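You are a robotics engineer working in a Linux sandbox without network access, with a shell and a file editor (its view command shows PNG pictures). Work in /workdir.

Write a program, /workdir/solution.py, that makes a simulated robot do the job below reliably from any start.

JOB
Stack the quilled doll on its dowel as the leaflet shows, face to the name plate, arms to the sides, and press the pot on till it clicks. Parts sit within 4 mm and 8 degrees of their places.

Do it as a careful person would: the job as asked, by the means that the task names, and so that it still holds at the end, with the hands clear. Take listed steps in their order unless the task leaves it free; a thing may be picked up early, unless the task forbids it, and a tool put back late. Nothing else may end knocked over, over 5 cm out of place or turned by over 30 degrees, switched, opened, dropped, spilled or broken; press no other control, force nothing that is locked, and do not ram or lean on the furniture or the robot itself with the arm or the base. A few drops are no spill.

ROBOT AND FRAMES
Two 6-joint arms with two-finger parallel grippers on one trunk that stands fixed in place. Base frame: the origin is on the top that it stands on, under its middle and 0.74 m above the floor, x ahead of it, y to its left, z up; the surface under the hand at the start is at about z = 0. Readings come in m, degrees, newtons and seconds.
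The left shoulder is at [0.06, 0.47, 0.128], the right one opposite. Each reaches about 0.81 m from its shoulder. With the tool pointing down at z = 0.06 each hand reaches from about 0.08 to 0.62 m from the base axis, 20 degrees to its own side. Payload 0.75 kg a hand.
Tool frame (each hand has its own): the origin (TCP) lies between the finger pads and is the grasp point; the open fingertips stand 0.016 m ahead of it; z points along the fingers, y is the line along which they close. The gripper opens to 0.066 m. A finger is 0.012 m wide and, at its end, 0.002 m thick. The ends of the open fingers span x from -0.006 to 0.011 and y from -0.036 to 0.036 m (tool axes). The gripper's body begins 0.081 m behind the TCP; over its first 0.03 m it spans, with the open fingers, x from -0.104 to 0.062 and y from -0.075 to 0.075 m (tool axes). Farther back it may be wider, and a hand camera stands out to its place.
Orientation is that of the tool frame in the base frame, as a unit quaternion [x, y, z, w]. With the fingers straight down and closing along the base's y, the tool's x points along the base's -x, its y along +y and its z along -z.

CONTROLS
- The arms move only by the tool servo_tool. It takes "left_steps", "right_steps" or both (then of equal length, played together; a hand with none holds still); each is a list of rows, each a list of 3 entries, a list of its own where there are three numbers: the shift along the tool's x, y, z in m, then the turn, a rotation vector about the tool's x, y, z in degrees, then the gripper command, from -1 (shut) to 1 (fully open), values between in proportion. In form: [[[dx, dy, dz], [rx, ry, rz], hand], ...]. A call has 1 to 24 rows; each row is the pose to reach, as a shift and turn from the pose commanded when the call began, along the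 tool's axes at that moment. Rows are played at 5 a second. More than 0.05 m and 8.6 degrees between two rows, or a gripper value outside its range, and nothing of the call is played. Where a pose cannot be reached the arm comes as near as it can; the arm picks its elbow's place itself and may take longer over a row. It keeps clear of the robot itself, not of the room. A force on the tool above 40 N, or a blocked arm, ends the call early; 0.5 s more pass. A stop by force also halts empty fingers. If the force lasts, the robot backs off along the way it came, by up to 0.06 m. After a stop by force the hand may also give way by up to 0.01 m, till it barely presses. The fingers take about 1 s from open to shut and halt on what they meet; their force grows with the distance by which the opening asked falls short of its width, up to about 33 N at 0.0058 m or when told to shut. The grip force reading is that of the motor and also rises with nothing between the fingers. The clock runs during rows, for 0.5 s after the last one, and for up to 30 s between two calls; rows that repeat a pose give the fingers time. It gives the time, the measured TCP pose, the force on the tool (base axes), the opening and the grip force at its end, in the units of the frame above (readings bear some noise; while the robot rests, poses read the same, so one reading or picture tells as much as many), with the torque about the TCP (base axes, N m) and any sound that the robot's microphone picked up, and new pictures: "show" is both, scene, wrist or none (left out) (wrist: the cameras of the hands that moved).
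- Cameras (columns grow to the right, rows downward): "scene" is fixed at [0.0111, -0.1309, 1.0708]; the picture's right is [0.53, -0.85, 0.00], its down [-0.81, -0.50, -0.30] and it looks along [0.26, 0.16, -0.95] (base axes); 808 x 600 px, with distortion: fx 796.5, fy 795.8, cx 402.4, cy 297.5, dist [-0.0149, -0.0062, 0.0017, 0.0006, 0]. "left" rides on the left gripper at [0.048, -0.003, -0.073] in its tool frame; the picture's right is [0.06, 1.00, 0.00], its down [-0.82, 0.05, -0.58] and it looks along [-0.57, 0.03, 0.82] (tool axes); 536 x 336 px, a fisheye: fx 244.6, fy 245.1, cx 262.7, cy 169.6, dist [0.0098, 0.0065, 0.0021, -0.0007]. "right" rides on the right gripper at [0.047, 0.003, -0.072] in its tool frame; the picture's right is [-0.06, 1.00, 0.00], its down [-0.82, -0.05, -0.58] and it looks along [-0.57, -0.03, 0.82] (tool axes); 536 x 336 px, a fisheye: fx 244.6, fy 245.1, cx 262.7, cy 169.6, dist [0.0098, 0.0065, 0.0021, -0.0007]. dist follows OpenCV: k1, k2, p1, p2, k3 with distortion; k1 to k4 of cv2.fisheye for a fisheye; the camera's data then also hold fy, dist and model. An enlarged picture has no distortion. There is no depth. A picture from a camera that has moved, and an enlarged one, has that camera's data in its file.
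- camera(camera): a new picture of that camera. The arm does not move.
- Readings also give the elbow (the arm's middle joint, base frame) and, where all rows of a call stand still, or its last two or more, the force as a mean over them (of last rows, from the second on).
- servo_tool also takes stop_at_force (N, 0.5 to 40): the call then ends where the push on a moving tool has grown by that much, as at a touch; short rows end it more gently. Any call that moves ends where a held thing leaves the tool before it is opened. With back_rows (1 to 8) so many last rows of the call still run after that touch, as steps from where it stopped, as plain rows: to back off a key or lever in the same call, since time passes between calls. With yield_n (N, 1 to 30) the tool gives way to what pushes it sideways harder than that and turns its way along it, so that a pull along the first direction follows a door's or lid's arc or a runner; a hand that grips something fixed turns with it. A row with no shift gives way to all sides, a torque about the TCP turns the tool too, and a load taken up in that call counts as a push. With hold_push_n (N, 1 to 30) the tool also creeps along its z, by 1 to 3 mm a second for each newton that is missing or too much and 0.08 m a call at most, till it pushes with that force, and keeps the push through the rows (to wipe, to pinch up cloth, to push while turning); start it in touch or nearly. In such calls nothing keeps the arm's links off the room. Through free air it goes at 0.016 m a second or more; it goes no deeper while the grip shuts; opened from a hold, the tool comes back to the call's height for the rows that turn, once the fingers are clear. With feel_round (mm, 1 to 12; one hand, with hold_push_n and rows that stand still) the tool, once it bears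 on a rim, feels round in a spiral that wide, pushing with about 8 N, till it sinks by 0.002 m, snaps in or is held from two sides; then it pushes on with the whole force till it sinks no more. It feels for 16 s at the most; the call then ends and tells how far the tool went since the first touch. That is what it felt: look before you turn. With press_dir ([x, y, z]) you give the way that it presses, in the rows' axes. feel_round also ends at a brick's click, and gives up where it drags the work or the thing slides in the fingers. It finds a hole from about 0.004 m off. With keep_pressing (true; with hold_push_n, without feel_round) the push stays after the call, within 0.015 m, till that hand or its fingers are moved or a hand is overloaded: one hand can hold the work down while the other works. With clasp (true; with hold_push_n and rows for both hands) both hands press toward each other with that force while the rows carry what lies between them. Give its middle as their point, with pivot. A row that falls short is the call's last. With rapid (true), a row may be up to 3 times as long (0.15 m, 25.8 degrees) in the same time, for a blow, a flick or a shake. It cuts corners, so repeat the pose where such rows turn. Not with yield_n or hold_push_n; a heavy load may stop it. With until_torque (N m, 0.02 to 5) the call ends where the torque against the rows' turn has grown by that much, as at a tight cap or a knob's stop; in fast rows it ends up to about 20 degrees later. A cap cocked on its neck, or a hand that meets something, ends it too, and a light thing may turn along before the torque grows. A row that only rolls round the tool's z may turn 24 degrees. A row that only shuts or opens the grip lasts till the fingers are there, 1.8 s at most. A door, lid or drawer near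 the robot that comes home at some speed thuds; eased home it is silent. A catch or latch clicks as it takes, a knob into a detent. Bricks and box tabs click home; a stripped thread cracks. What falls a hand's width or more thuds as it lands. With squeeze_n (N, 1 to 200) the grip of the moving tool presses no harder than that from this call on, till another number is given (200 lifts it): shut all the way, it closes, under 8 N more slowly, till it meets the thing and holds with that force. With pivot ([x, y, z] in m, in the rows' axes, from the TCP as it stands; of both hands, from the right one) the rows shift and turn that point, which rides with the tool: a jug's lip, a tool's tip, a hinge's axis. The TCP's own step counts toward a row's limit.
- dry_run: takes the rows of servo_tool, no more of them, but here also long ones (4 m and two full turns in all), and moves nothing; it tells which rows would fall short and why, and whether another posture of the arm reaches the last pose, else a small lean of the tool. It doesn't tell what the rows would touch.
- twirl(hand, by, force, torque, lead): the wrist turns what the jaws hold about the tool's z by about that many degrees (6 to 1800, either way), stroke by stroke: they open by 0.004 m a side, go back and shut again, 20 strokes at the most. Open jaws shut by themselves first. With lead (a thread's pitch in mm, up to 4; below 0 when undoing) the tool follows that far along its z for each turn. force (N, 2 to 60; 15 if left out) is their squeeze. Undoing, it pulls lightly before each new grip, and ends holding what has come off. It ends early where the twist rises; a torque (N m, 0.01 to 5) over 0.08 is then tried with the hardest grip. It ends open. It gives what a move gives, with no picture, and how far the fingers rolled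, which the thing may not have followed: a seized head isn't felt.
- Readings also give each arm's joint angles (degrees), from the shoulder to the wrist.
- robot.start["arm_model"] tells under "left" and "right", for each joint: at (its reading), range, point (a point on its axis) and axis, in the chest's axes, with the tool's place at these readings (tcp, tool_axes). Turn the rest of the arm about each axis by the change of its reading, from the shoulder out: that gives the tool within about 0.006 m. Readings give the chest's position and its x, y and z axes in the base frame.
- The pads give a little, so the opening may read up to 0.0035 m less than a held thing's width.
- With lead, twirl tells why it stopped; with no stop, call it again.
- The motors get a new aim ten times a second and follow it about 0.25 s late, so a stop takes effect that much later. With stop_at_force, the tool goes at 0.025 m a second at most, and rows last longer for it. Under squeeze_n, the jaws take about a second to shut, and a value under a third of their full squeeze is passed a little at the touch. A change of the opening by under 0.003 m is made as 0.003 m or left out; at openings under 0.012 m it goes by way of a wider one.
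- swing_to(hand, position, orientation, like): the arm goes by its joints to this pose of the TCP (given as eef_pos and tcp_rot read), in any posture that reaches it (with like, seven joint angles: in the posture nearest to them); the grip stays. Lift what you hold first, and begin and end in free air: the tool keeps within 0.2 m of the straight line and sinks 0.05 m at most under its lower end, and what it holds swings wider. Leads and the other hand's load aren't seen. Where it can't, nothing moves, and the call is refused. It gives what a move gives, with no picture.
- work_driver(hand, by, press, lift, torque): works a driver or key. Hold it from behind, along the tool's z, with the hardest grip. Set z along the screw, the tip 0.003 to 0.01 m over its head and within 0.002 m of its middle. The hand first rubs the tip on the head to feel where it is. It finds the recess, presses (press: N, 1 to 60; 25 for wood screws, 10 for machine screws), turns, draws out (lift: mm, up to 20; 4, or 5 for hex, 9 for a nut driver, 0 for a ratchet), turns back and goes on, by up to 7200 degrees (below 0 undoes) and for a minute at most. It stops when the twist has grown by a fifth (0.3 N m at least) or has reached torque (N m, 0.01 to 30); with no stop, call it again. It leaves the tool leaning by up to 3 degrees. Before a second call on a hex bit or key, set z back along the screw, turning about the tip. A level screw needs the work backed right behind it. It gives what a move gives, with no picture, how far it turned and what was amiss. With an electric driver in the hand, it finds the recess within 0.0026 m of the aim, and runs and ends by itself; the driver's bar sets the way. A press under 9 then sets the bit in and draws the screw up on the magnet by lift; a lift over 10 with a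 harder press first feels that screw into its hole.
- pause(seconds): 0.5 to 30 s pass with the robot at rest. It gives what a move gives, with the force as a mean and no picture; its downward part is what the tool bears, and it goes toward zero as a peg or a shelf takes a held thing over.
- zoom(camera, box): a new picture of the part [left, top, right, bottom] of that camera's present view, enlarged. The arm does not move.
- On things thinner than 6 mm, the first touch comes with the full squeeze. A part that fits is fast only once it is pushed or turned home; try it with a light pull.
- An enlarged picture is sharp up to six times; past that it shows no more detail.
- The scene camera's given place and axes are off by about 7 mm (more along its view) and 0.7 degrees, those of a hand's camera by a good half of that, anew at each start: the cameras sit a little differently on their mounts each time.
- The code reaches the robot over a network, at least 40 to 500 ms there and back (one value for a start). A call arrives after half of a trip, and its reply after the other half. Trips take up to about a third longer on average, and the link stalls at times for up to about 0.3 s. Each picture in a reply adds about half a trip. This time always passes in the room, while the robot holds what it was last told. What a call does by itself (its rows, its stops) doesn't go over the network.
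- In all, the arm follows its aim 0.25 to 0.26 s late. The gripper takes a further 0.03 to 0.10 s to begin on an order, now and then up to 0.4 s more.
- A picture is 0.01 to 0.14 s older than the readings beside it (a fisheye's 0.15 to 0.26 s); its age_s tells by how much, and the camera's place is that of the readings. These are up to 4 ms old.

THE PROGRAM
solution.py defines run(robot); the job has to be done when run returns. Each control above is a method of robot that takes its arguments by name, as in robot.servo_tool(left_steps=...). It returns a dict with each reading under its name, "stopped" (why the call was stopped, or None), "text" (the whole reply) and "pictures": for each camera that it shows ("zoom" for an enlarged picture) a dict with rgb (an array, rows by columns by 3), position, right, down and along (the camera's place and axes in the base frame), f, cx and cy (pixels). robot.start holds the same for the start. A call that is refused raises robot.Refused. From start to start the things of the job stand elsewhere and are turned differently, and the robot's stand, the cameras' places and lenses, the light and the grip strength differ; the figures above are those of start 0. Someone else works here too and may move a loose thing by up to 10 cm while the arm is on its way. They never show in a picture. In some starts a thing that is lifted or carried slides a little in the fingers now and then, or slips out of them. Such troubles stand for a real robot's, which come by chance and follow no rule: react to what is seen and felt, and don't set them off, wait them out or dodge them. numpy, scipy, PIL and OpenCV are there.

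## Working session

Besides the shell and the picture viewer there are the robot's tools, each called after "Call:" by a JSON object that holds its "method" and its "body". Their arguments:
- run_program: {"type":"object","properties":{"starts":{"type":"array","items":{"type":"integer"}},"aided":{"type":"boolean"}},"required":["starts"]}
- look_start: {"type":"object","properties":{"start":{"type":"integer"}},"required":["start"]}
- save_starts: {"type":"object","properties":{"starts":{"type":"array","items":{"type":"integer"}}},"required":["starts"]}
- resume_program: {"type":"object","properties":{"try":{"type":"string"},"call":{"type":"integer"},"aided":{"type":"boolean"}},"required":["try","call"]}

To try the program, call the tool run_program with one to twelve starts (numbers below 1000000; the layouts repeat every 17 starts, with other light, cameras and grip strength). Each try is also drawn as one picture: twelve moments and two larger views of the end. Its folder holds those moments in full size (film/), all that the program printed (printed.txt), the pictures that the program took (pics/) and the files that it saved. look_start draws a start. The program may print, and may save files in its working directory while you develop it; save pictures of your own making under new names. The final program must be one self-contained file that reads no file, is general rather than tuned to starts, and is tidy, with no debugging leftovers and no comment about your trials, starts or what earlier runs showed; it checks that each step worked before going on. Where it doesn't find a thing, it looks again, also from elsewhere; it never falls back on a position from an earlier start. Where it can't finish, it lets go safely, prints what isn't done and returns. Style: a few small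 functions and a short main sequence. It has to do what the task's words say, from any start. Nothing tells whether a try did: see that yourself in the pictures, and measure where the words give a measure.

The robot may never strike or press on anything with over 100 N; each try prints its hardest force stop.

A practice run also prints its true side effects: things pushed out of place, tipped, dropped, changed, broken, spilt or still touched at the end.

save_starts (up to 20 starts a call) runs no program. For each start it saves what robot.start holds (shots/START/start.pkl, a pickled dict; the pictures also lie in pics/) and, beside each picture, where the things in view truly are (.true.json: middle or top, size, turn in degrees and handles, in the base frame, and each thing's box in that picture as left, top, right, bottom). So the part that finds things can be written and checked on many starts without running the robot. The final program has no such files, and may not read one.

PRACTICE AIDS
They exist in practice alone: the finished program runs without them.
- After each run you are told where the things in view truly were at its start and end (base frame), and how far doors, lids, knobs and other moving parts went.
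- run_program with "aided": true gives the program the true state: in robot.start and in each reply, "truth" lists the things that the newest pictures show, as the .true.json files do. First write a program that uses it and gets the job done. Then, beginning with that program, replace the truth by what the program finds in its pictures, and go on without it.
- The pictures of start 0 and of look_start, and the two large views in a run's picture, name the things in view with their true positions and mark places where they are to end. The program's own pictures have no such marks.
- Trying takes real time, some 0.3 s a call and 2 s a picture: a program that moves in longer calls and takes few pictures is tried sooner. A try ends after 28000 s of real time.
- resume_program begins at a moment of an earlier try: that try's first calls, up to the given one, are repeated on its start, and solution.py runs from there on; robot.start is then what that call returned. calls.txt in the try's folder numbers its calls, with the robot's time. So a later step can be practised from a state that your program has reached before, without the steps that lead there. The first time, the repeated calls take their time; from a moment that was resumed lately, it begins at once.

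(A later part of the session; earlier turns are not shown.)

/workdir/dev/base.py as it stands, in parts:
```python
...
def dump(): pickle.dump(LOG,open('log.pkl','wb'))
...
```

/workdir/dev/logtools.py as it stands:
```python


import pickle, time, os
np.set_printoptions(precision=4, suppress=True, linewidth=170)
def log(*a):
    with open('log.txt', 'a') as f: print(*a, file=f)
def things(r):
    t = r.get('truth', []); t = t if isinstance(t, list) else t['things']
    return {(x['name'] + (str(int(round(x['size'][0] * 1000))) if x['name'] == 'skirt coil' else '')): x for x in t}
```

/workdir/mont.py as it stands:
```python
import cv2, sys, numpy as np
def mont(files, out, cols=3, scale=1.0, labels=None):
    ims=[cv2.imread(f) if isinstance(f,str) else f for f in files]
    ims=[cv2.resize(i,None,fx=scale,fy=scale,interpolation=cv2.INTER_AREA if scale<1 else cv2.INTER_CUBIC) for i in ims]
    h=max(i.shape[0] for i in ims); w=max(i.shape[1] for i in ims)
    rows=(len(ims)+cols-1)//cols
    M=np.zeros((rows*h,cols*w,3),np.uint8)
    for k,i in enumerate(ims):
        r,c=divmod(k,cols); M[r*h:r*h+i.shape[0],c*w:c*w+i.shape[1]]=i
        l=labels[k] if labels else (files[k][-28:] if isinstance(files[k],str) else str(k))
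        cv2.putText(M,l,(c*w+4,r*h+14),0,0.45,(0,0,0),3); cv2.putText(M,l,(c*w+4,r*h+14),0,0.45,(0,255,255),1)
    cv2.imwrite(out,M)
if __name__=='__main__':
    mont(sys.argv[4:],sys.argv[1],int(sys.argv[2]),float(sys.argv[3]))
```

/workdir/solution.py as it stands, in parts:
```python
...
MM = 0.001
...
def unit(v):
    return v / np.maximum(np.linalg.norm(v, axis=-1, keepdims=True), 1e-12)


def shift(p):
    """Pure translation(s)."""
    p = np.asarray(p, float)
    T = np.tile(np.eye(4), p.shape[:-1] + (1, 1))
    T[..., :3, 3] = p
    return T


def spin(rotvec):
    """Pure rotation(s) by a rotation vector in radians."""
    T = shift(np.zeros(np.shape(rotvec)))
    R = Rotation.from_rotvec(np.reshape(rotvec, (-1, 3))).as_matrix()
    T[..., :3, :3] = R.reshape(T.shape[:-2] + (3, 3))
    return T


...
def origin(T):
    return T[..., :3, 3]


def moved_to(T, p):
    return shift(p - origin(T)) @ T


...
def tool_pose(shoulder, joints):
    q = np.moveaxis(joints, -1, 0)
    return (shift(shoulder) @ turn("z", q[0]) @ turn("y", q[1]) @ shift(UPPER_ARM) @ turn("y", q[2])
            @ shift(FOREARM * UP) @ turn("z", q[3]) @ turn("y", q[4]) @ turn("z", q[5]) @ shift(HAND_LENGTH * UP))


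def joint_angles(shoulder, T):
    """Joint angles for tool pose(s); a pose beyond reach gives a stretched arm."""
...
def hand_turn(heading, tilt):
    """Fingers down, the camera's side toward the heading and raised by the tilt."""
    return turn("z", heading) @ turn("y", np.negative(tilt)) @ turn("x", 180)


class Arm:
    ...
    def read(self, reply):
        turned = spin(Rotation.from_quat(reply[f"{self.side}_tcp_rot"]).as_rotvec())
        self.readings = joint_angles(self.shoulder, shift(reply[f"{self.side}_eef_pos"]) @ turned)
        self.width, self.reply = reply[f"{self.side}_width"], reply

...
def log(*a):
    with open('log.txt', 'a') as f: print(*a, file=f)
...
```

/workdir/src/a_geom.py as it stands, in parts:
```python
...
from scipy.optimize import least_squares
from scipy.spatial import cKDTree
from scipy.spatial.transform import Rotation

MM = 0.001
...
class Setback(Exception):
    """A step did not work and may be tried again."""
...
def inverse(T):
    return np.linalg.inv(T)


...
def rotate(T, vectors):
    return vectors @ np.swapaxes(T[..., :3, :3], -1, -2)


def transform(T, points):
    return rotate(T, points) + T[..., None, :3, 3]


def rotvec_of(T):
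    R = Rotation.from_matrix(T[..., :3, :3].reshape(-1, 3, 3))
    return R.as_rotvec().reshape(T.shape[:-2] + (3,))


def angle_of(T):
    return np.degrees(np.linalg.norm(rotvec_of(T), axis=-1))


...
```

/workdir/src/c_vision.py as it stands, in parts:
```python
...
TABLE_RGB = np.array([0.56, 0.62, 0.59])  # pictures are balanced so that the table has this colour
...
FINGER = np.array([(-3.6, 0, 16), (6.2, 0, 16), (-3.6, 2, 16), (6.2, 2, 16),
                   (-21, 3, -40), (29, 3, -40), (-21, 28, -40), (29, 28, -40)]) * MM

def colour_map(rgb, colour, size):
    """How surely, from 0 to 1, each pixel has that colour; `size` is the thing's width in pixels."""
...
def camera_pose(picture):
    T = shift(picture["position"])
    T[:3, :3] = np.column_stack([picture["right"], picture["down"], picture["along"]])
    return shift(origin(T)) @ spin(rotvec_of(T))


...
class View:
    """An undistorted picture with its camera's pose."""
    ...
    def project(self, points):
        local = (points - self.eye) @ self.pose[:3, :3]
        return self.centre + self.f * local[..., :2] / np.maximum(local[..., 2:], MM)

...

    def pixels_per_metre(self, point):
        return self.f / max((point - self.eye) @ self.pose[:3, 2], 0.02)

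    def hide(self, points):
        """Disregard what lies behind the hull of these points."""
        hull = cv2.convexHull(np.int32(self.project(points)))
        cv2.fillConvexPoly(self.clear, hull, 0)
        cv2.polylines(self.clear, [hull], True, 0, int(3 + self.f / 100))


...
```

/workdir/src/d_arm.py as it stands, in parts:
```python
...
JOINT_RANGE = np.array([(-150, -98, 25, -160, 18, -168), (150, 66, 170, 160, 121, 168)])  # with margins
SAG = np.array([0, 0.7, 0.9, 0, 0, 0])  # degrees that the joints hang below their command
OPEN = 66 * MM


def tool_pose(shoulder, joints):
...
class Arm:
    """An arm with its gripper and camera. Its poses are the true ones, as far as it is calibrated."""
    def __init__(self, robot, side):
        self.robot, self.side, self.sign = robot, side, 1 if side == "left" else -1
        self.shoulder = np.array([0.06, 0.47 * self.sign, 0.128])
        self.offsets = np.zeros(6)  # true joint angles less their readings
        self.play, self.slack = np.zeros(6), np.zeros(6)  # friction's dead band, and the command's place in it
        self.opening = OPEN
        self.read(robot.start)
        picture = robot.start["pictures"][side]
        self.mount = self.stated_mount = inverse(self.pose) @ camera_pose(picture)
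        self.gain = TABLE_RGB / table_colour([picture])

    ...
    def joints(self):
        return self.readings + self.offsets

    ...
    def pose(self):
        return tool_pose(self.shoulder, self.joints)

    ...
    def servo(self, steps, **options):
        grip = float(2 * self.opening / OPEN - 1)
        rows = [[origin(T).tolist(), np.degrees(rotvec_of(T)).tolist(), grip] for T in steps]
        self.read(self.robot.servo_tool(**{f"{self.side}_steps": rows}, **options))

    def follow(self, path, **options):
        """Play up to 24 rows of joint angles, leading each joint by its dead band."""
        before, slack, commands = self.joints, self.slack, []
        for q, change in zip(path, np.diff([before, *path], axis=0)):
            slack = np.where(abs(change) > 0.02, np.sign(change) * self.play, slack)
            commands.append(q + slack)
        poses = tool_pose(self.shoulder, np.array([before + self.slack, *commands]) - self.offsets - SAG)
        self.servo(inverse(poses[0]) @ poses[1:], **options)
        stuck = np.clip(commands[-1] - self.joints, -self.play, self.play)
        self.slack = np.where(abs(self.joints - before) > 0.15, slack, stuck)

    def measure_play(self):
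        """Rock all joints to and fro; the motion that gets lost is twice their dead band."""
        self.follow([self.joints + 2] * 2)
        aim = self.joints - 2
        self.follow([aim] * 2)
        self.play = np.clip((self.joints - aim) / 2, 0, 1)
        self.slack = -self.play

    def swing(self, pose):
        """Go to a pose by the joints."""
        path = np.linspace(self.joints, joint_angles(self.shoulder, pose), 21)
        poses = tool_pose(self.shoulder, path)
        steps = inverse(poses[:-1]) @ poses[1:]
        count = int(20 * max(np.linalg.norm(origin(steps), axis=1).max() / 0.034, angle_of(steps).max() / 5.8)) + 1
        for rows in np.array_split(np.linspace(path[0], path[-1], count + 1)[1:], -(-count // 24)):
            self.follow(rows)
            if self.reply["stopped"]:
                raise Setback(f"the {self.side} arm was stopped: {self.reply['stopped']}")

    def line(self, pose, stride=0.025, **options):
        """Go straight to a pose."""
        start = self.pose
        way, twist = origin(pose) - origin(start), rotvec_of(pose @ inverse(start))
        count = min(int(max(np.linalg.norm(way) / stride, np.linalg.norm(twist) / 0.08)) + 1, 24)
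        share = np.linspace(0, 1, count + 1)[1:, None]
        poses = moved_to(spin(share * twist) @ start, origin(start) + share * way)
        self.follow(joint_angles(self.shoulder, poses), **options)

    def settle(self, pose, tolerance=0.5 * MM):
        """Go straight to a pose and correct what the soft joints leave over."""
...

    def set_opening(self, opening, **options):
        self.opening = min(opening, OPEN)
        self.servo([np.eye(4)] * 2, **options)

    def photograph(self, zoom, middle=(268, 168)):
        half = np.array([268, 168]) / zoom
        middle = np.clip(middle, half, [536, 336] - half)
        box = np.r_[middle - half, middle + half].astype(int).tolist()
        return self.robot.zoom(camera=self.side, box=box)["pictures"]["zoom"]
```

View /workdir/v/a.png

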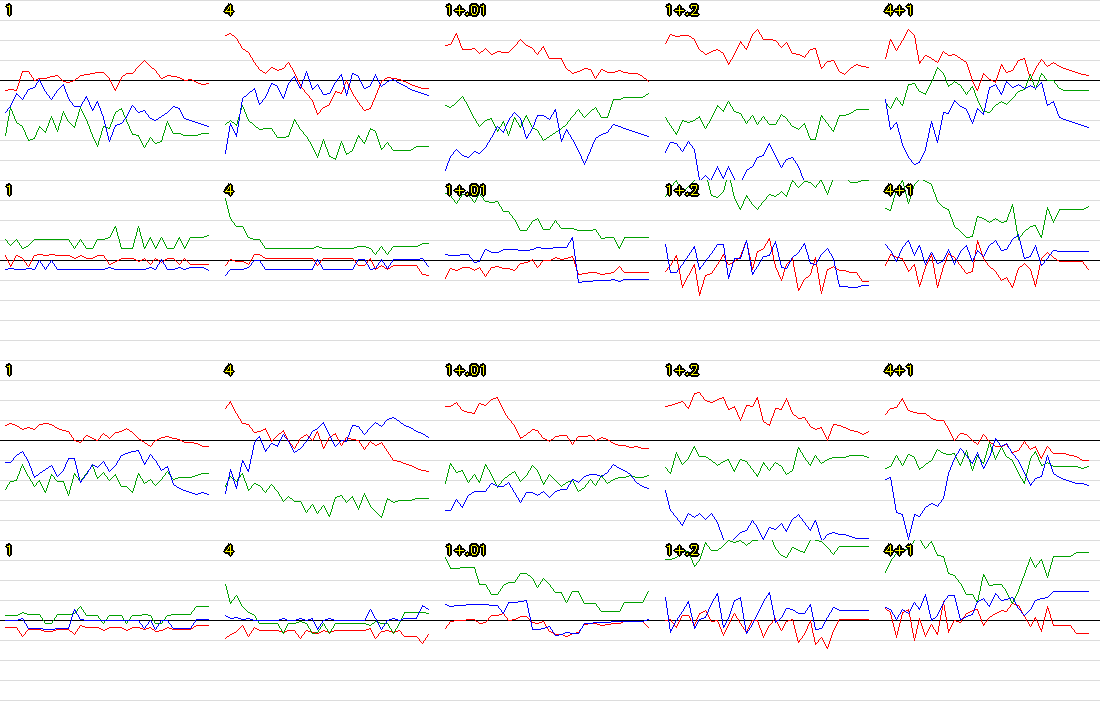

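```bash
cd /workdir && cat > dev/an9.py <<'EOF'
import pickle,numpy as np,cv2
exec(open('solution.py').read())
np.set_printoptions(precision=2,suppress=True,linewidth=190)
sh=np.array([0.06,-0.47,0.128]); seqs=[]
for s in(0,14):
    L=pickle.load(open(f'runs/007_start{s}/log.pkl','rb')); rec=dict(L)['rec']; del L; S=[]
    for c,R0,p,Rm,t,k,f in rec:
        A=shift(c);A[:3,:3]=R0;B=shift(p);B[:3,:3]=Rm; S.append((A,B,t))
    seqs.append(S)
P=shift([0.3,-0.40,0.26])@hand_turn(150,20); u=unit(np.array([0,1,-1.]))
for s in(12,13):
    R=pickle.load(open(f'runs/011_start{s}/rec.pkl','rb'))
    for name,d in(('1',1),('4',4)):
        S=[]
        for k,r in enumerate(R[name]):
            C=shift((12+d*min(k+1,30))*MM*u)@P; S.append((C,moved_to(spin(np.radians(r[3:6]))@C,origin(C)+r[:3]*MM),r[6]))
        seqs.append(S)
D=[]
for S in seqs:
    C=np.array([s[0] for s in S]); B=np.array([s[1] for s in S]); qc=joint_angles(sh,C); q=joint_angles(sh,B)
    J=np.stack([(origin(tool_pose(sh,q+e*1e-3))-origin(tool_pose(sh,q)))/1e-3 for e in np.eye(6)],2)
    D.append((qc,q,origin(C),origin(B),J,np.array([s[2] for s in S])))
def res(x,mode):
    out=[]
    for qc,q,pc,p,J,t in D:
        s=np.zeros(6); r=[]
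        for i in range(1,len(q)):
            s0=s; s=np.clip(s+qc[i]-qc[i-1],-abs(x[:6]),abs(x[:6]))*np.exp(-x[6]*(t[i]-t[i-1]))
            r.append((pc[i]-pc[i-1]-J[i]@(s-s0)-(p[i]-p[i-1]))*1000)
            if mode: s=np.clip(s0+qc[i]-qc[i-1]-(q[i]-q[i-1]),-abs(x[:6]),abs(x[:6]))*mode+s*(1-mode)
        out.append(np.array(r[4:]))
    return out
print([r.std(0) for r in res(np.zeros(7),0)])
for mode in(0,0.5,1):
  for creep in(1,0):
    m=np.r_[[1]*6,creep]
    s=least_squares(lambda x:np.vstack(res(x*m,mode)).ravel(),[.3,.3,.3,.1,.1,.1,0.03]); print(mode,s.x*m,[r.std(0) for r in res(s.x*m,mode)])
EOF
python dev/an9.py
```

```text
[array([2.1 , 1.61, 2.15]), array([2.03, 1.79, 2.27]), array([0.24, 0.56, 0.45]), array([0.39, 0.48, 0.52]), array([0.18, 0.47, 0.44]), array([0.36, 0.43, 0.46])]
0 [ 0.33  0.54  0.58  0.12  0.11 -0.41  0.06] [array([0.56, 0.6 , 0.61]), array([0.59, 0.47, 0.63]), array([0.26, 0.56, 0.45]), array([0.38, 0.48, 0.54]), array([0.19, 0.46, 0.47]), array([0.36, 0.42, 0.41])]
0 [ 0.3   0.49  0.51  0.11 -0.1   0.1   0.  ] [array([0.6 , 0.6 , 0.78]), array([0.64, 0.49, 0.79]), array([0.25, 0.56, 0.46]), array([0.39, 0.48, 0.52]), array([0.19, 0.47, 0.45]), array([0.36, 0.43, 0.42])]
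0.5 [0.39 0.59 0.66 0.38 0.16 0.14 0.09] [array([0.55, 0.6 , 0.69]), array([0.53, 0.49, 0.67]), array([0.28, 0.56, 0.46]), array([0.44, 0.43, 0.48]), array([0.25, 0.42, 0.48]), array([0.34, 0.39, 0.39])]
0.5 [ 0.35  0.53  0.58  0.23  0.14 -0.42  0.  ] [array([0.58, 0.65, 0.77]), array([0.61, 0.49, 0.75]), array([0.27, 0.54, 0.44]), array([0.41, 0.44, 0.45]), array([0.23, 0.42, 0.44]), array([0.33, 0.39, 0.38])]
1 [ 0.21  0.64  0.67 -0.    0.07  1.14  0.21] [array([1.11, 0.9 , 0.75]), array([0.78, 0.67, 0.75]), array([0.22, 0.51, 0.45]), array([0.64, 0.46, 0.66]), array([0.23, 0.43, 0.42]), array([0.45, 0.36, 0.55])]
1 [ 0.18  0.55  0.6   0.   -0.09  0.1   0.  ] [array([1.06, 0.91, 0.8 ]), array([0.76, 0.67, 0.79]), array([0.23, 0.53, 0.49]), array([0.7 , 0.45, 0.78]), array([0.27, 0.43, 0.5 ]), array([0.58, 0.36, 0.66])]
```

```bash
cd /workdir && python - <<'EOF'
s=open('src/d_arm.py').read()
a=s.index("    def follow(self, path"); b=s.index("    def set_opening")
s=s[:a]+'''    def follow(self, path, **options):
        """Play up to 24 rows of joint angles, shifted so as to make up for the joints' friction."""
        path = np.array([self.joints, *path]) - self.offsets
        poses = tool_pose(self.shoulder, path - SAG + self.slack)
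        nudged = tool_pose(self.shoulder, (path - SAG + self.slack)[:, None] + 0.001 * np.eye(6))
        for row in range(1, len(path)):
            J = np.c_[origin(nudged[row]) - origin(poses[row]), rotvec_of(nudged[row] @ inverse(poses[row]))].T / 0.001
            lost, redo = np.zeros(6), np.linalg.pinv(J)[:, :3] @ J[:3]
            for _ in range(12):
                lost = np.clip(self.slack + path[row] - path[row - 1] + redo @ lost, -PLAY, PLAY) - self.slack
            self.slack = self.slack + lost
            poses[row:], nudged[row:] = shift(J[:3] @ lost) @ poses[row:], shift(J[:3] @ lost) @ nudged[row:]
        self.servo(inverse(poses[0]) @ poses[1:], **options)
        if self.reply["stopped"]:
            self.slack = np.minimum(SAG, PLAY)

    def swing(self, pose):
        """Go to a pose by the joints."""
        path = np.linspace(self.joints, joint_angles(self.shoulder, pose), 21)
        poses = tool_pose(self.shoulder, path)
        steps = inverse(poses[:-1]) @ poses[1:]
        count = int(20 * max(np.linalg.norm(origin(steps), axis=1).max() / 0.03, angle_of(steps).max() / 7.5)) + 1
        for rows in np.array_split(np.linspace(path[0], path[-1], count + 1)[1:], -(-count // 24)):
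            self.follow(rows)
            if self.reply["stopped"]:
                raise Setback(f"the {self.side} arm was stopped: {self.reply['stopped']}")

    def line(self, pose, stride=0.025, **options):
        """Go straight to a pose; a turn too small for the wrist to follow is left out."""
        start = self.pose
        way, twist = origin(pose) - origin(start), rotvec_of(pose @ inverse(start))
        twist *= np.linalg.norm(twist) > 0.015
        count = min(int(max(np.linalg.norm(way) / stride, np.linalg.norm(twist) / 0.1)) + 1, 24)
        share = np.linspace(0, 1, count + 1)[1:, None]
        poses = moved_to(spin(share * twist) @ start, origin(start) + share * way)
        self.follow(joint_angles(self.shoulder, poses), **options)

    def settle(self, pose, tolerance=0.8 * MM):
        """Go straight to a pose and correct what the soft joints leave over."""
        for _ in range(8):
            self.line(pose)
            if self.reply["stopped"] or np.linalg.norm(origin(pose) - origin(self.pose)) < tolerance:
                break

'''+s[b:]
s=s.replace("SAG = np.array([0, 0.7, 0.9, 0, 0, 0])  # degrees that the joints hang below their command","SAG = np.array([0, 0.55, 0.7, 0, 0, 0])  # degrees that the joints hang below their command\nPLAY = np.array([0.26, 0.44, 0.46, 0.1, 0.1, 0.1])  # and that friction holds them back")
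s=s.replace("        self.play, self.slack = np.zeros(6), np.zeros(6)  # friction's dead band, and the command's place in it\n","        self.slack = np.zeros(6)  # how far friction holds each joint back at present\n")
open('src/d_arm.py','w').write(s)
EOF
cat > dev/e5.py <<'EOF'
SURVEY=[(0.30,0.30,0.24,30,15),(0.20,0.30,0.26,110,30),(0.36,0.32,0.26,150,35),(0.36,0.18,0.26,110,25),(0.26,0.04,0.25,150,30),(0.18,0.14,0.23,100,40),(0.2,0.2,0.24,-40,15),(0.24,0.24,0.24,-110,30)]
def run(robot):
    arms=[Arm(robot,s) for s in('left','right')]; out={'start':robot.start}
    for a in arms:
        a.line(shift([0.27,0.42*a.sign,0.25])@hand_turn(180,0))
    for a in arms:
        out[a.side]=[]
        for x,y,z,phi,t in SURVEY:
            g=np.array([x,a.sign*y,z]); d=g-a.shoulder; T=shift(g)@hand_turn(180+np.degrees(np.arctan2(d[1],d[0]))+a.sign*phi,t)
            a.swing(T); errs=[]
            for i in range(5):
                errs.append(np.linalg.norm(origin(T)-origin(a.pose))*1000); a.line(T)
            out[a.side].append(a.photograph(1.4))
            log(a.side,a.joints.round(0),np.round(errs,1),a.reply['time_s'])
        a.swing(shift([0.27,0.42*a.sign,0.25])@hand_turn(180,0))
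    pickle.dump(out,open('survey.pkl','wb'))
EOF
cat src/a_geom.py src/b_models.py src/c_vision.py src/d_arm.py dev/logtools.py dev/e5.py > solution.py
python - <<'EOF'
import json,glob,pickle
for s in range(17):
    T={}
    for f in glob.glob(f'/workdir/shots/{s}/pics/*.true.json'):
        for t in json.load(open(f))['things']: T[t['name']]=t
    d=pickle.load(open(f'/workdir/shots/{s}/start.pkl','rb'))
    print(s,[(T[k]['centre'][:2],T[k]['yaw']) for k in('doll leaflet','doll stand')],T['doll leaflet']['size'] if s==0 else '',d['left_eef_pos'],d['right_eef_pos'])
EOF
```

```text
Traceback (most recent call last):
  File "<stdin>", line 7, in <module>
KeyError: 'doll leaflet'
```

Call:
{"method": "run_program", "body": {"starts": [6], "aided": true}}

```text
start 6: the program ran to its end; ended at 146 s after 116 calls; force stops 0; side effects: none; picture: runs/012_start6/film.png
truly, at the start (base frame, m): doll stand middle [0.125, -0.011, 0.09], turned -99.0 degrees; skirt coil middle [0.235, 0.337, 0.005], turned 20.0 degrees; skirt coil middle [0.13, 0.093, 0.013], turned 8.0 degrees; skirt coil middle [0.259, 0.046, 0.009], turned 53.0 degrees; skirt coil middle [0.037, 0.197, 0.005], turned -149.0 degrees; skirt coil middle [0.163, 0.218, 0.013], turned -53.0 degrees; skirt coil middle [0.155, 0.313, 0.005], turned -56.0 degrees; belt coil middle [0.144, -0.128, 0.013], turned -169.0 degrees; bodice coil middle [0.157, -0.262, 0.018], turned -10.0 degrees; pair of arms middle [0.398, -0.281, 0.018], turned -81.0 degrees; necklace coil middle [0.283, -0.156, 0.013], turned -93.0 degrees; doll head middle [0.27, -0.087, 0.013], turned 131.0 degrees; head pad coil middle [0.163, -0.356, 0.005], turned 29.0 degrees; water pot middle [0.203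, -0.219, 0.024], turned -93.0 degrees; doll leaflet middle [0.421, 0.125, 0.133], turned -86.0 degrees; board of doll parts middle [0.203, -0.219, 0.004], turned -93.0 degrees
truly, at the end (base frame, m): doll stand middle [0.125, -0.011, 0.09], turned -99.0 degrees; skirt coil middle [0.235, 0.337, 0.005], turned 20.0 degrees; skirt coil middle [0.13, 0.093, 0.013], turned 8.0 degrees; skirt coil middle [0.259, 0.046, 0.009], turned 53.0 degrees; skirt coil middle [0.037, 0.197, 0.005], turned -149.0 degrees; skirt coil middle [0.163, 0.218, 0.013], turned -53.0 degrees; skirt coil middle [0.155, 0.313, 0.005], turned -56.0 degrees; belt coil middle [0.144, -0.128, 0.013], turned -169.0 degrees; bodice coil middle [0.157, -0.262, 0.018], turned -10.0 degrees; pair of arms middle [0.398, -0.281, 0.018], turned -81.0 degrees; necklace coil middle [0.283, -0.156, 0.013], turned -93.0 degrees; doll head middle [0.27, -0.087, 0.013], turned 131.0 degrees; head pad coil middle [0.163, -0.356, 0.005], turned 29.0 degrees; water pot middle [0.203, -0.219, 0.024], turned -93.0 degrees; board of doll parts middle [0.203, -0.219, 0.004], turned -93.0 degrees; board of skirt coils middle [0.19, 0.16, 0.004], turned -90.0 degrees
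```

```bash
cd /workdir && cat runs/012_start6/log.txt
```

```text
left [-31.  -4.  93.  -7. 104. -26.] [2.9 1.4 0.9 0.5 0.8] 12.8
left [-24. -29. 116. -30.  96. -85.] [3.9 1.  0.7 1.5 0.1] 20.9
left [ -13.  -22.  113.  -26.   65. -130.] [3.6 1.9 1.7 1.5 1.1] 28.9
left [ -33.    7.   78.  -25.   91. -100.] [2.4 2.4 0.9 1.  0.7] 36.7
left [ -58.    6.   83.  -19.   67. -139.] [4.4 0.8 0.6 0.7 0.5] 44.1
left [-49.  -1.  99. -39.  91. -76.] [3.3 1.5 0.5 1.3 0.5] 52.0
left [-68.  -3.  92.   9. 103.  36.] [1.7 0.7 0.7 0.2 0.5] 62.0
left [-72. -16. 109.  30.  87.  89.] [3.4 0.8 1.3 1.7 0.5] 69.9
right [ 31.  -3.  93.   7. 104.  26.] [3.1 1.  1.5 0.5 0.5] 82.4
right [ 23. -28. 116.  30.  96.  85.] [2.1 1.4 0.6 0.9 0.2] 90.5
right [ 13. -22. 113.  26.  65. 130.] [2.7 2.1 1.7 1.4 1.3] 98.6
right [ 33.   7.  78.  25.  91. 100.] [3.2 2.9 0.4 1.  2. ] 106.4
right [ 58.   6.  83.  19.  67. 139.] [3.  1.6 0.7 0.7 1.1] 114.2
right [ 49.  -1. 100.  39.  89.  75.] [1.9 1.1 0.9 1.1 1.6] 121.8
right [ 68.  -3.  93.  -9. 102. -36.] [0.2 1.2 0.5 0.4 0.7] 131.7
right [ 72. -16. 110. -30.  87. -88.] [2.8 0.5 1.1 1.1 1.1] 139.9
```

```bash
cd /workdir
cat > src/e_calib.py <<'EOF'
# ---------------------------------------------------------------- calibration

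BOARD_TOP = 8 * MM
TIP_CORNERS = np.array([(-3.6 * MM, -OPEN / 2, 16 * MM), (-3.6 * MM, OPEN / 2, 16 * MM)])


def fingertip_rays(arm, pictures):
    """Lines of sight to the inner corners of the open fingertips, which stay dark in every picture."""
    light = np.percentile([picture["rgb"][..., 1] for picture in pictures], 80, axis=0) * arm.gain[1]
    dark = cv2.resize(light, None, fx=4, fy=4) < 0.62 * TABLE_RGB[1]
    dark = cv2.morphologyEx(np.uint8(dark), cv2.MORPH_OPEN, np.ones((5, 5)))
    borders = cv2.findContours(dark, cv2.RETR_EXTERNAL, cv2.CHAIN_APPROX_NONE)[0]
    uv = (np.vstack([b for b in borders if cv2.contourArea(b) > dark.size / 50])[:, 0] - 1.5) / 4
    rays = View(pictures[0], arm.stated_mount, 1).rays(uv)
    eye, corners = origin(arm.stated_mount), []
    for y in TIP_CORNERS[:, 1]:
        side = rays[rays[:, 1] * np.sign(y) > 0.1]
        x, _, z = (eye + side * (y - eye[1]) / side[:, 1:2]).T
        corners.append(side[np.argmax(np.where(x > -20 * MM, z - 0.6 * x, -1))])
    return rotate(inverse(arm.stated_mount), np.array(corners))


def cork_features(picture, view):
    """Pixels and descriptions of the specks in the cork."""
    cork = np.uint8(colour_map(cv2.blur(view.rgb, (5, 5)), "cork", 0) > 0.3)
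    cork = cv2.erode(cv2.morphologyEx(cork, cv2.MORPH_OPEN, np.ones((21, 21))), np.ones((7, 7)))
    spots, looks = cv2.SIFT_create(1200, contrastThreshold=0.004).detectAndCompute(picture["rgb"][..., 0].copy(), cork)
    return np.reshape([spot.pt for spot in spots], (-1, 2)) - 0.25, looks


def cork_matches(pictures, views):
    """Specks seen in two pictures: the numbers of the pictures, and the rays in their cameras."""
    features, numbers, rays = list(map(cork_features, pictures, views)), [], []
    for pair in combinations([i for i, (uv, _) in enumerate(features) if len(uv) > 20], 2):
        (uv_a, looks_a), (uv_b, looks_b) = (features[i] for i in pair)
        a, b = (views[i].on_level(features[i][0], BOARD_TOP) for i in pair)
        rivals = cv2.BFMatcher().knnMatch(looks_a, looks_b, 2, mask=np.uint8(cdist(a, b) < 0.12))
        good = np.array([(m[0].queryIdx, m[0].trainIdx) for m in rivals if m[1:] and m[0].distance < 0.8 * m[1].distance])
        if len(good) >= 10:
            agree = cv2.findHomography(uv_a[good[:, 0]], uv_b[good[:, 1]], cv2.RANSAC, 1.0)[1].ravel() > 0
            if agree.sum() >= 10:
                good = good[agree][::agree.sum() // 30 + 1]
                numbers += [pair] * len(good)
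                rays.append(np.stack([views[i].rays(features[i][0][k]) @ views[i].pose[:3, :3]
                                      for i, k in zip(pair, good.T)], 1))
    if len(rays) < 2 * len(pictures):
        raise Setback("too little of the cork boards is in view to calibrate the arms")
    return np.array(numbers), np.vstack(rays)


def calibrate(shots):
    """Find the joint offsets and camera mounts for which all pictures agree; `shots` is {arm: pictures}."""
    taken = [(arm, picture) for arm in shots for picture in shots[arm]]
    numbers, rays = cork_matches([picture for _, picture in taken], [arm.view_of(picture) for arm, picture in taken])
    tips = {arm: fingertip_rays(arm, shots[arm]) for arm in shots}
    stated = {arm: np.array([camera_pose(picture) for picture in shots[arm]]) for arm in shots}

    def misfit(errors):
        for arm, error in zip(shots, errors.reshape(2, -1)):
            arm.offsets = error[:6] * [1.5, 1.5, 1.5, 3, 3, 3]
            arm.mount = arm.stated_mount @ shift(3 * MM * error[6:9]) @ spin(0.005 * error[9:])
        cameras = np.vstack([arm.true_camera(stated[arm]) for arm in shots])[numbers]
        eye, ray = origin(cameras), rotate(cameras, rays[..., None, :])[..., 0, :]
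        specks = eye + ray * (BOARD_TOP - eye[..., 2:]) / ray[..., 2:]
        corners = [unit(transform(inverse(arm.mount), TIP_CORNERS)) - tips[arm] for arm in shots]
        return np.r_[np.diff(specks[..., :2], axis=1).ravel() / MM, np.tile(np.r_[np.ravel(corners) * 200, errors / 2], 12)]

    misfit(least_squares(misfit, np.zeros(24), loss="soft_l1", max_nfev=30).x)


EOF
python - <<'EOF'
s=open('/workdir/src/a_geom.py').read()
s=s.replace("from scipy.spatial import cKDTree\n","from scipy.spatial import cKDTree\nfrom scipy.spatial.distance import cdist\n"); open('/workdir/src/a_geom.py','w').write(s)
s=open('/workdir/src/c_vision.py').read()
s=s.replace('''    def pixels_per_metre''','''    def on_level(self, uv, height):
        """The points at this height that show in these pixels."""
        rays = self.rays(uv)
        return self.eye + rays * (height - self.eye[2]) / np.minimum(rays[..., 2:], -0.01)

    def pixels_per_metre''')
s=s.replace("(-21, 3, -40), (29, 3, -40), (-21, 28, -40), (29, 28, -40)]) * MM","(-21, 3, -40), (29, 3, -40), (29, 28, -40), (29, 60, -50), (-35, 5, -75), (-35, 60, -75)]) * MM")
open('/workdir/src/c_vision.py','w').write(s)
s=open('/workdir/src/d_arm.py').read()
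s=s.rstrip()+'''

    def true_camera(self, stated):
        readings = joint_angles(self.shoulder, stated @ inverse(self.stated_mount))
        return tool_pose(self.shoulder, readings + self.offsets) @ self.mount

    def view_of(self, picture):
        view = View(picture, self.true_camera(camera_pose(picture)), self.gain)
        view.hand = view.pose @ inverse(self.mount)
        for side in (-1, 1):
            view.hide(transform(view.hand, (FINGER + [0, self.width / 2, 0]) * [1, side, 1]))
        return view

    def look_at(self, point, span):
        """An enlarged view of about `span` metres around a point."""
        x, y, z = transform(inverse(self.pose @ self.mount), point)[0]
        lens, off_axis = self.robot.start["pictures"][self.side], np.arctan2(np.hypot(x, y), z)
        middle = [lens["cx"], lens["cy"]] + lens["f"] * off_axis * unit(np.array([x, y]))
        zoom = 536 / lens["f"] * np.linalg.norm([x, y, z]) / span
        return self.view_of(self.photograph(np.clip(zoom, WIDE, 6), middle))


'''
s=s.replace("OPEN = 66 * MM\n","OPEN = 66 * MM\nWIDE = 1.4  # the least enlargement used\n")
open('/workdir/src/d_arm.py','w').write(s)
EOF
cat > dev/off.py <<'EOF'
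import sys,glob; sys.path[:0]=['/workdir']
exec(compile(''.join(open(f).read() for f in sorted(glob.glob('/workdir/src/*.py'))+['/workdir/dev/logtools.py']),'all','exec'))
from mont import mont
class Fake: pass
def load_survey(run):
    d=f'/workdir/runs/{run}/'
    if not os.path.exists(d+'survey.pkl'):
        L=pickle.load(open(d+'log.pkl','rb')); out={'start':L[0][1]}; TH={}
        for t,r in L:
            if isinstance(r,dict): TH.update(things(r))
        out['start']['truth']=list(TH.values())
        for s in('left','right'): out[s]=[r['pictures']['zoom'] for t,r in L if t=='survey'+s]
        pickle.dump(out,open(d+'survey.pkl','wb'))
    out=pickle.load(open(d+'survey.pkl','rb')); r=Fake(); r.start=out['start']
    return {Arm(r,s):out[s] for s in('left','right')},things(r.start)
def bgr(rgb): return np.clip(np.nan_to_num(rgb)[:,:,::-1]*255,0,255).astype(np.uint8).copy()
EOF
cat > dev/t2.py <<'EOF'
exec(open('/workdir/dev/off.py').read())
_cm=cork_matches; _ls=least_squares
def cork_matches(p,v):
    n,r=_cm(p,v); print('matches',np.bincount(n.ravel()),len(set(map(tuple,n)))); return n,r
def least_squares(f,x,**k):
    s=_ls(f,x,**k); r=s.fun[:-36*12]; C=np.linalg.inv(s.jac.T@s.jac)
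    print('nfev',s.nfev,'res',np.percentile(abs(r),[68,95,99]).round(2),'tips',(s.fun[-36:-24]/200*244).round(1),'\n sd',np.sqrt(np.diag(C)).round(2)[:12]); return s
ims=[]
for run in sys.argv[1:]:
    shots,TH=load_survey(run); t=time.time()
    try: calibrate(shots)
    except Setback as e: print(e)
    print(run,time.time()-t)
    for a in shots:
        D=inverse(a.stated_mount)@a.mount; print('  ',a.offsets.round(2),(origin(D)*1000).round(1),np.degrees(rotvec_of(D)).round(2))
        v=a.view_of(shots[a][4]); im=bgr(v.rgb+0.25*(1-v.clear[...,None])*[1,0,0])
        for n,t in TH.items():
            u=v.project(np.array(t['centre'][:2]+[t['foot_top_z'][1]])); cv2.circle(im,tuple(np.int32(u*16)),40,(255,0,0),1,cv2.LINE_AA,4)
        for u in v.project(transform(v.hand,TIP_CORNERS)): cv2.circle(im,tuple(np.int32(u*16)),40,(0,255,0),1,cv2.LINE_AA,4)
        ims.append(im)
mont(ims,'/workdir/v/a.png',4,0.8)
EOF
python dev/t2.py 007_start0 007_start14 008_start12 012_start6
```

```text
matches [110 184 181 213  74 137  62  69 101 167 105 102 268 195  88 184] 66
nfev 19 res [0.44 0.93 1.29] tips [ 0.5  0.5  0.2 -1.   2.7  0.5 -0.1  3.5  0.1 -1.1  2.6  0.5] 
 sd [0.02 0.04 0.04 0.01 0.01 0.05 0.06 0.06 0.06 0.11 0.34 0.46]
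007_start0 1.822453260421753
   [-0.72  0.36  0.03  2.8   0.06  3.37] [ 1.7 -0.8  5.9] [ 0.41 -0.08  0.25]
   [ 0.51 -0.2  -0.03 -0.85 -0.62 -2.62] [ 0.4 -1.5 -9.9] [ 0.7  -0.09 -0.02]
matches [197 246 184 214 290 273  98 160  97 125 100  81 134 137  36 202] 71
nfev 13 res [ 0.76 20.6  81.94] tips [-0.5  2.2  0.2 -2.   4.   1.2  1.2  1.2  0.5  0.5 -0.1 -0.2] 
 sd [0.01 0.03 0.03 0.   0.01 0.06 0.06 0.05 0.06 0.08 0.34 0.47]
007_start14 1.7830872535705566
   [-0.46  0.02 -0.22  1.17 -1.17 -1.01] [-0.6  4.7  2.8] [ 0.24 -0.24  0.03]
   [ 0.68  0.15 -0.29 -2.37 -0.44 -2.71] [ 0.5 -0.5  1.9] [ 0.59  0.26 -0.36]
too little of the cork boards is in view to calibrate the arms
008_start12 1.2721405029296875
   [0. 0. 0. 0. 0. 0.] [-0.  0.  0.] [-0.  0. -0.]
   [0. 0. 0. 0. 0. 0.] [ 0. -0.  0.] [-0. -0.  0.]
matches [199 199  32 189 272 288 172 182 177 186 116 180 275 310 149 188] 76
nfev 22 res [0.39 0.89 1.26] tips [-0.4  1.6  0.1 -1.   0.8  0.4  0.6  4.5  0.5 -1.6  4.   0.8] 
 sd [0.01 0.03 0.03 0.01 0.01 0.05 0.06 0.05 0.05 0.08 0.31 0.43]
012_start6 1.7841463088989258
   [ 0.66  0.09 -0.3  -2.78  1.03  0.92] [ 0.5  2.1 -2.7] [-0.08 -0.15 -0.08]
   [ 0.66  0.55 -0.09 -2.24  1.11 -0.58] [ 4.  -2.  -0.4] [-0.14 -0.14 -0.1 ]
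```

View /workdir/v/a.png

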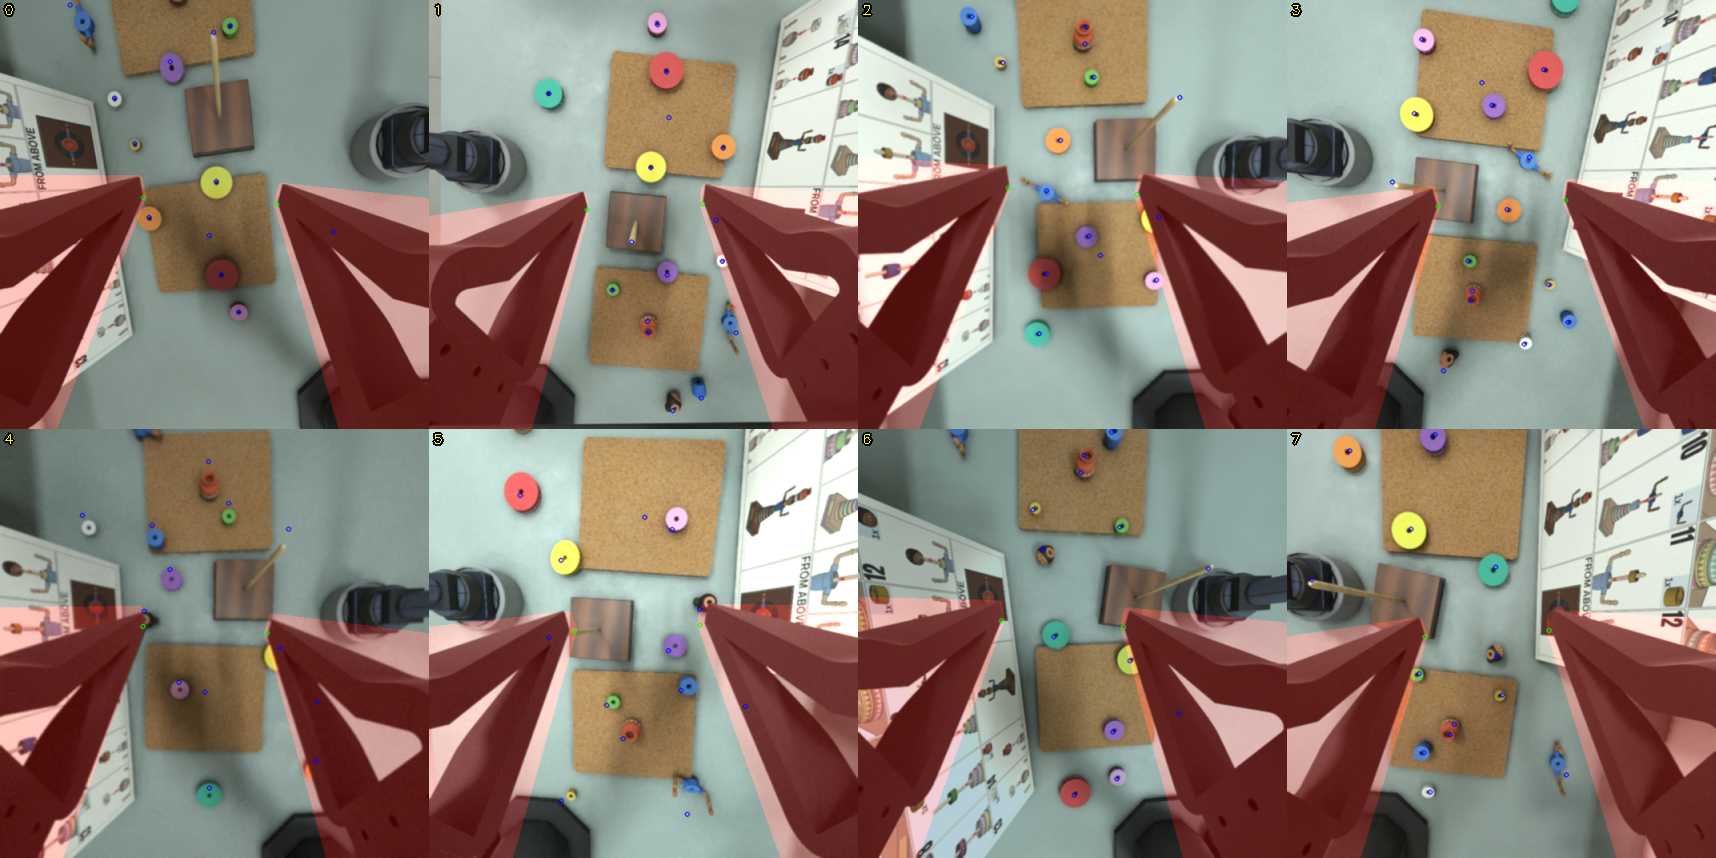

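```bash
cd /workdir && cat > dev/t3.py <<'EOF'
exec(open('/workdir/dev/off.py').read())
shots,TH=load_survey('008_start12'); ims=[]
for a in shots:
    print([len(cork_features(p,a.view_of(p))[0]) for p in shots[a]])
    ims.append(cv2.resize(shots[a][4]['rgb'][20:220,180:380,::-1],None,fx=2,fy=2))
for run in('007_start0','007_start14'):
    L=pickle.load(open(f'/workdir/runs/{run}/log.pkl','rb')); r=Fake(); r.start=L[0][1]
    for side in('left','right'):
        a=Arm(r,side); rows=[]
        for t,rep in L:
            if t!='fing'+side: continue
            p=rep['pictures']['zoom']; w=rep['state'][side+'_width']; g=p['rgb'][...,1].astype(np.float32)
            dark=cv2.resize(g,None,fx=4,fy=4)<0.65*np.median(g[150:230,150:400]); dark=cv2.morphologyEx(np.uint8(dark),cv2.MORPH_OPEN,np.ones((3,3)))
            bs=sorted([b[:,0] for b in cv2.findContours(dark,cv2.RETR_EXTERNAL,cv2.CHAIN_APPROX_NONE)[0] if cv2.contourArea(b)>dark.size/50],key=lambda b:b[:,0].mean())
            v=View(p,a.stated_mount,1); P=[]
            for b,sg in zip(bs,(-1,1)):
                R=v.rays((b-1.5)/4); Q=R[:,:2]/R[:,2:]; ok=(Q[:,0]>-0.8); Q=Q[ok]
                P.append(np.r_[Q[np.argmax(Q[:,0]-0.5*sg*Q[:,1])],Q[np.argmax(0.1*Q[:,0]-sg*Q[:,1])]])
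            if len(P)==2: rows.append(np.r_[w,(P[0]+P[1])/2,(P[1]-P[0])[[1,3]]])
            if w<0.03: c=np.int32(v.project(np.array([0,0,0.016]))); ims.append(cv2.resize(p['rgb'][c[1]-50:c[1]+50,c[0]-50:c[0]+50,::-1]*1.6,None,fx=4,fy=4,interpolation=cv2.INTER_CUBIC).clip(0,255).astype(np.uint8))
        rows=np.array(rows); print(run,side); print(rows); print([np.polyfit(rows[:,k],rows[:,0],1) for k in(5,6)])
mont(ims,'/workdir/v/a.png',3,1)
EOF
python dev/t3.py
```

```text
[190, 234, 23, 5, 171, 188, 153, 67]
[494, 217, 204, 213, 310, 398, 379, 250]
007_start0 left
[[ 0.066  -0.4554  0.0109 -0.4568  0.0106  0.7936  0.7909]
 [ 0.04   -0.4546  0.0101 -0.4587  0.0107  0.4832  0.4786]
 [ 0.016  -0.4552  0.0106 -0.4562  0.0107  0.1924  0.1912]]
[array([ 0.0832, -0.0001]), array([0.0834, 0.0001])]
007_start0 right
[]Traceback (most recent call last):
  File "/workdir/dev/t3.py", line 21, in <module>
    rows=np.array(rows); print(run,side); print(rows); print([np.polyfit(rows[:,k],rows[:,0],1) for k in(5,6)])
                                                                         ~~~~^^^^^
IndexError: too many indices for array: array is 1-dimensional, but 2 were indexed
```

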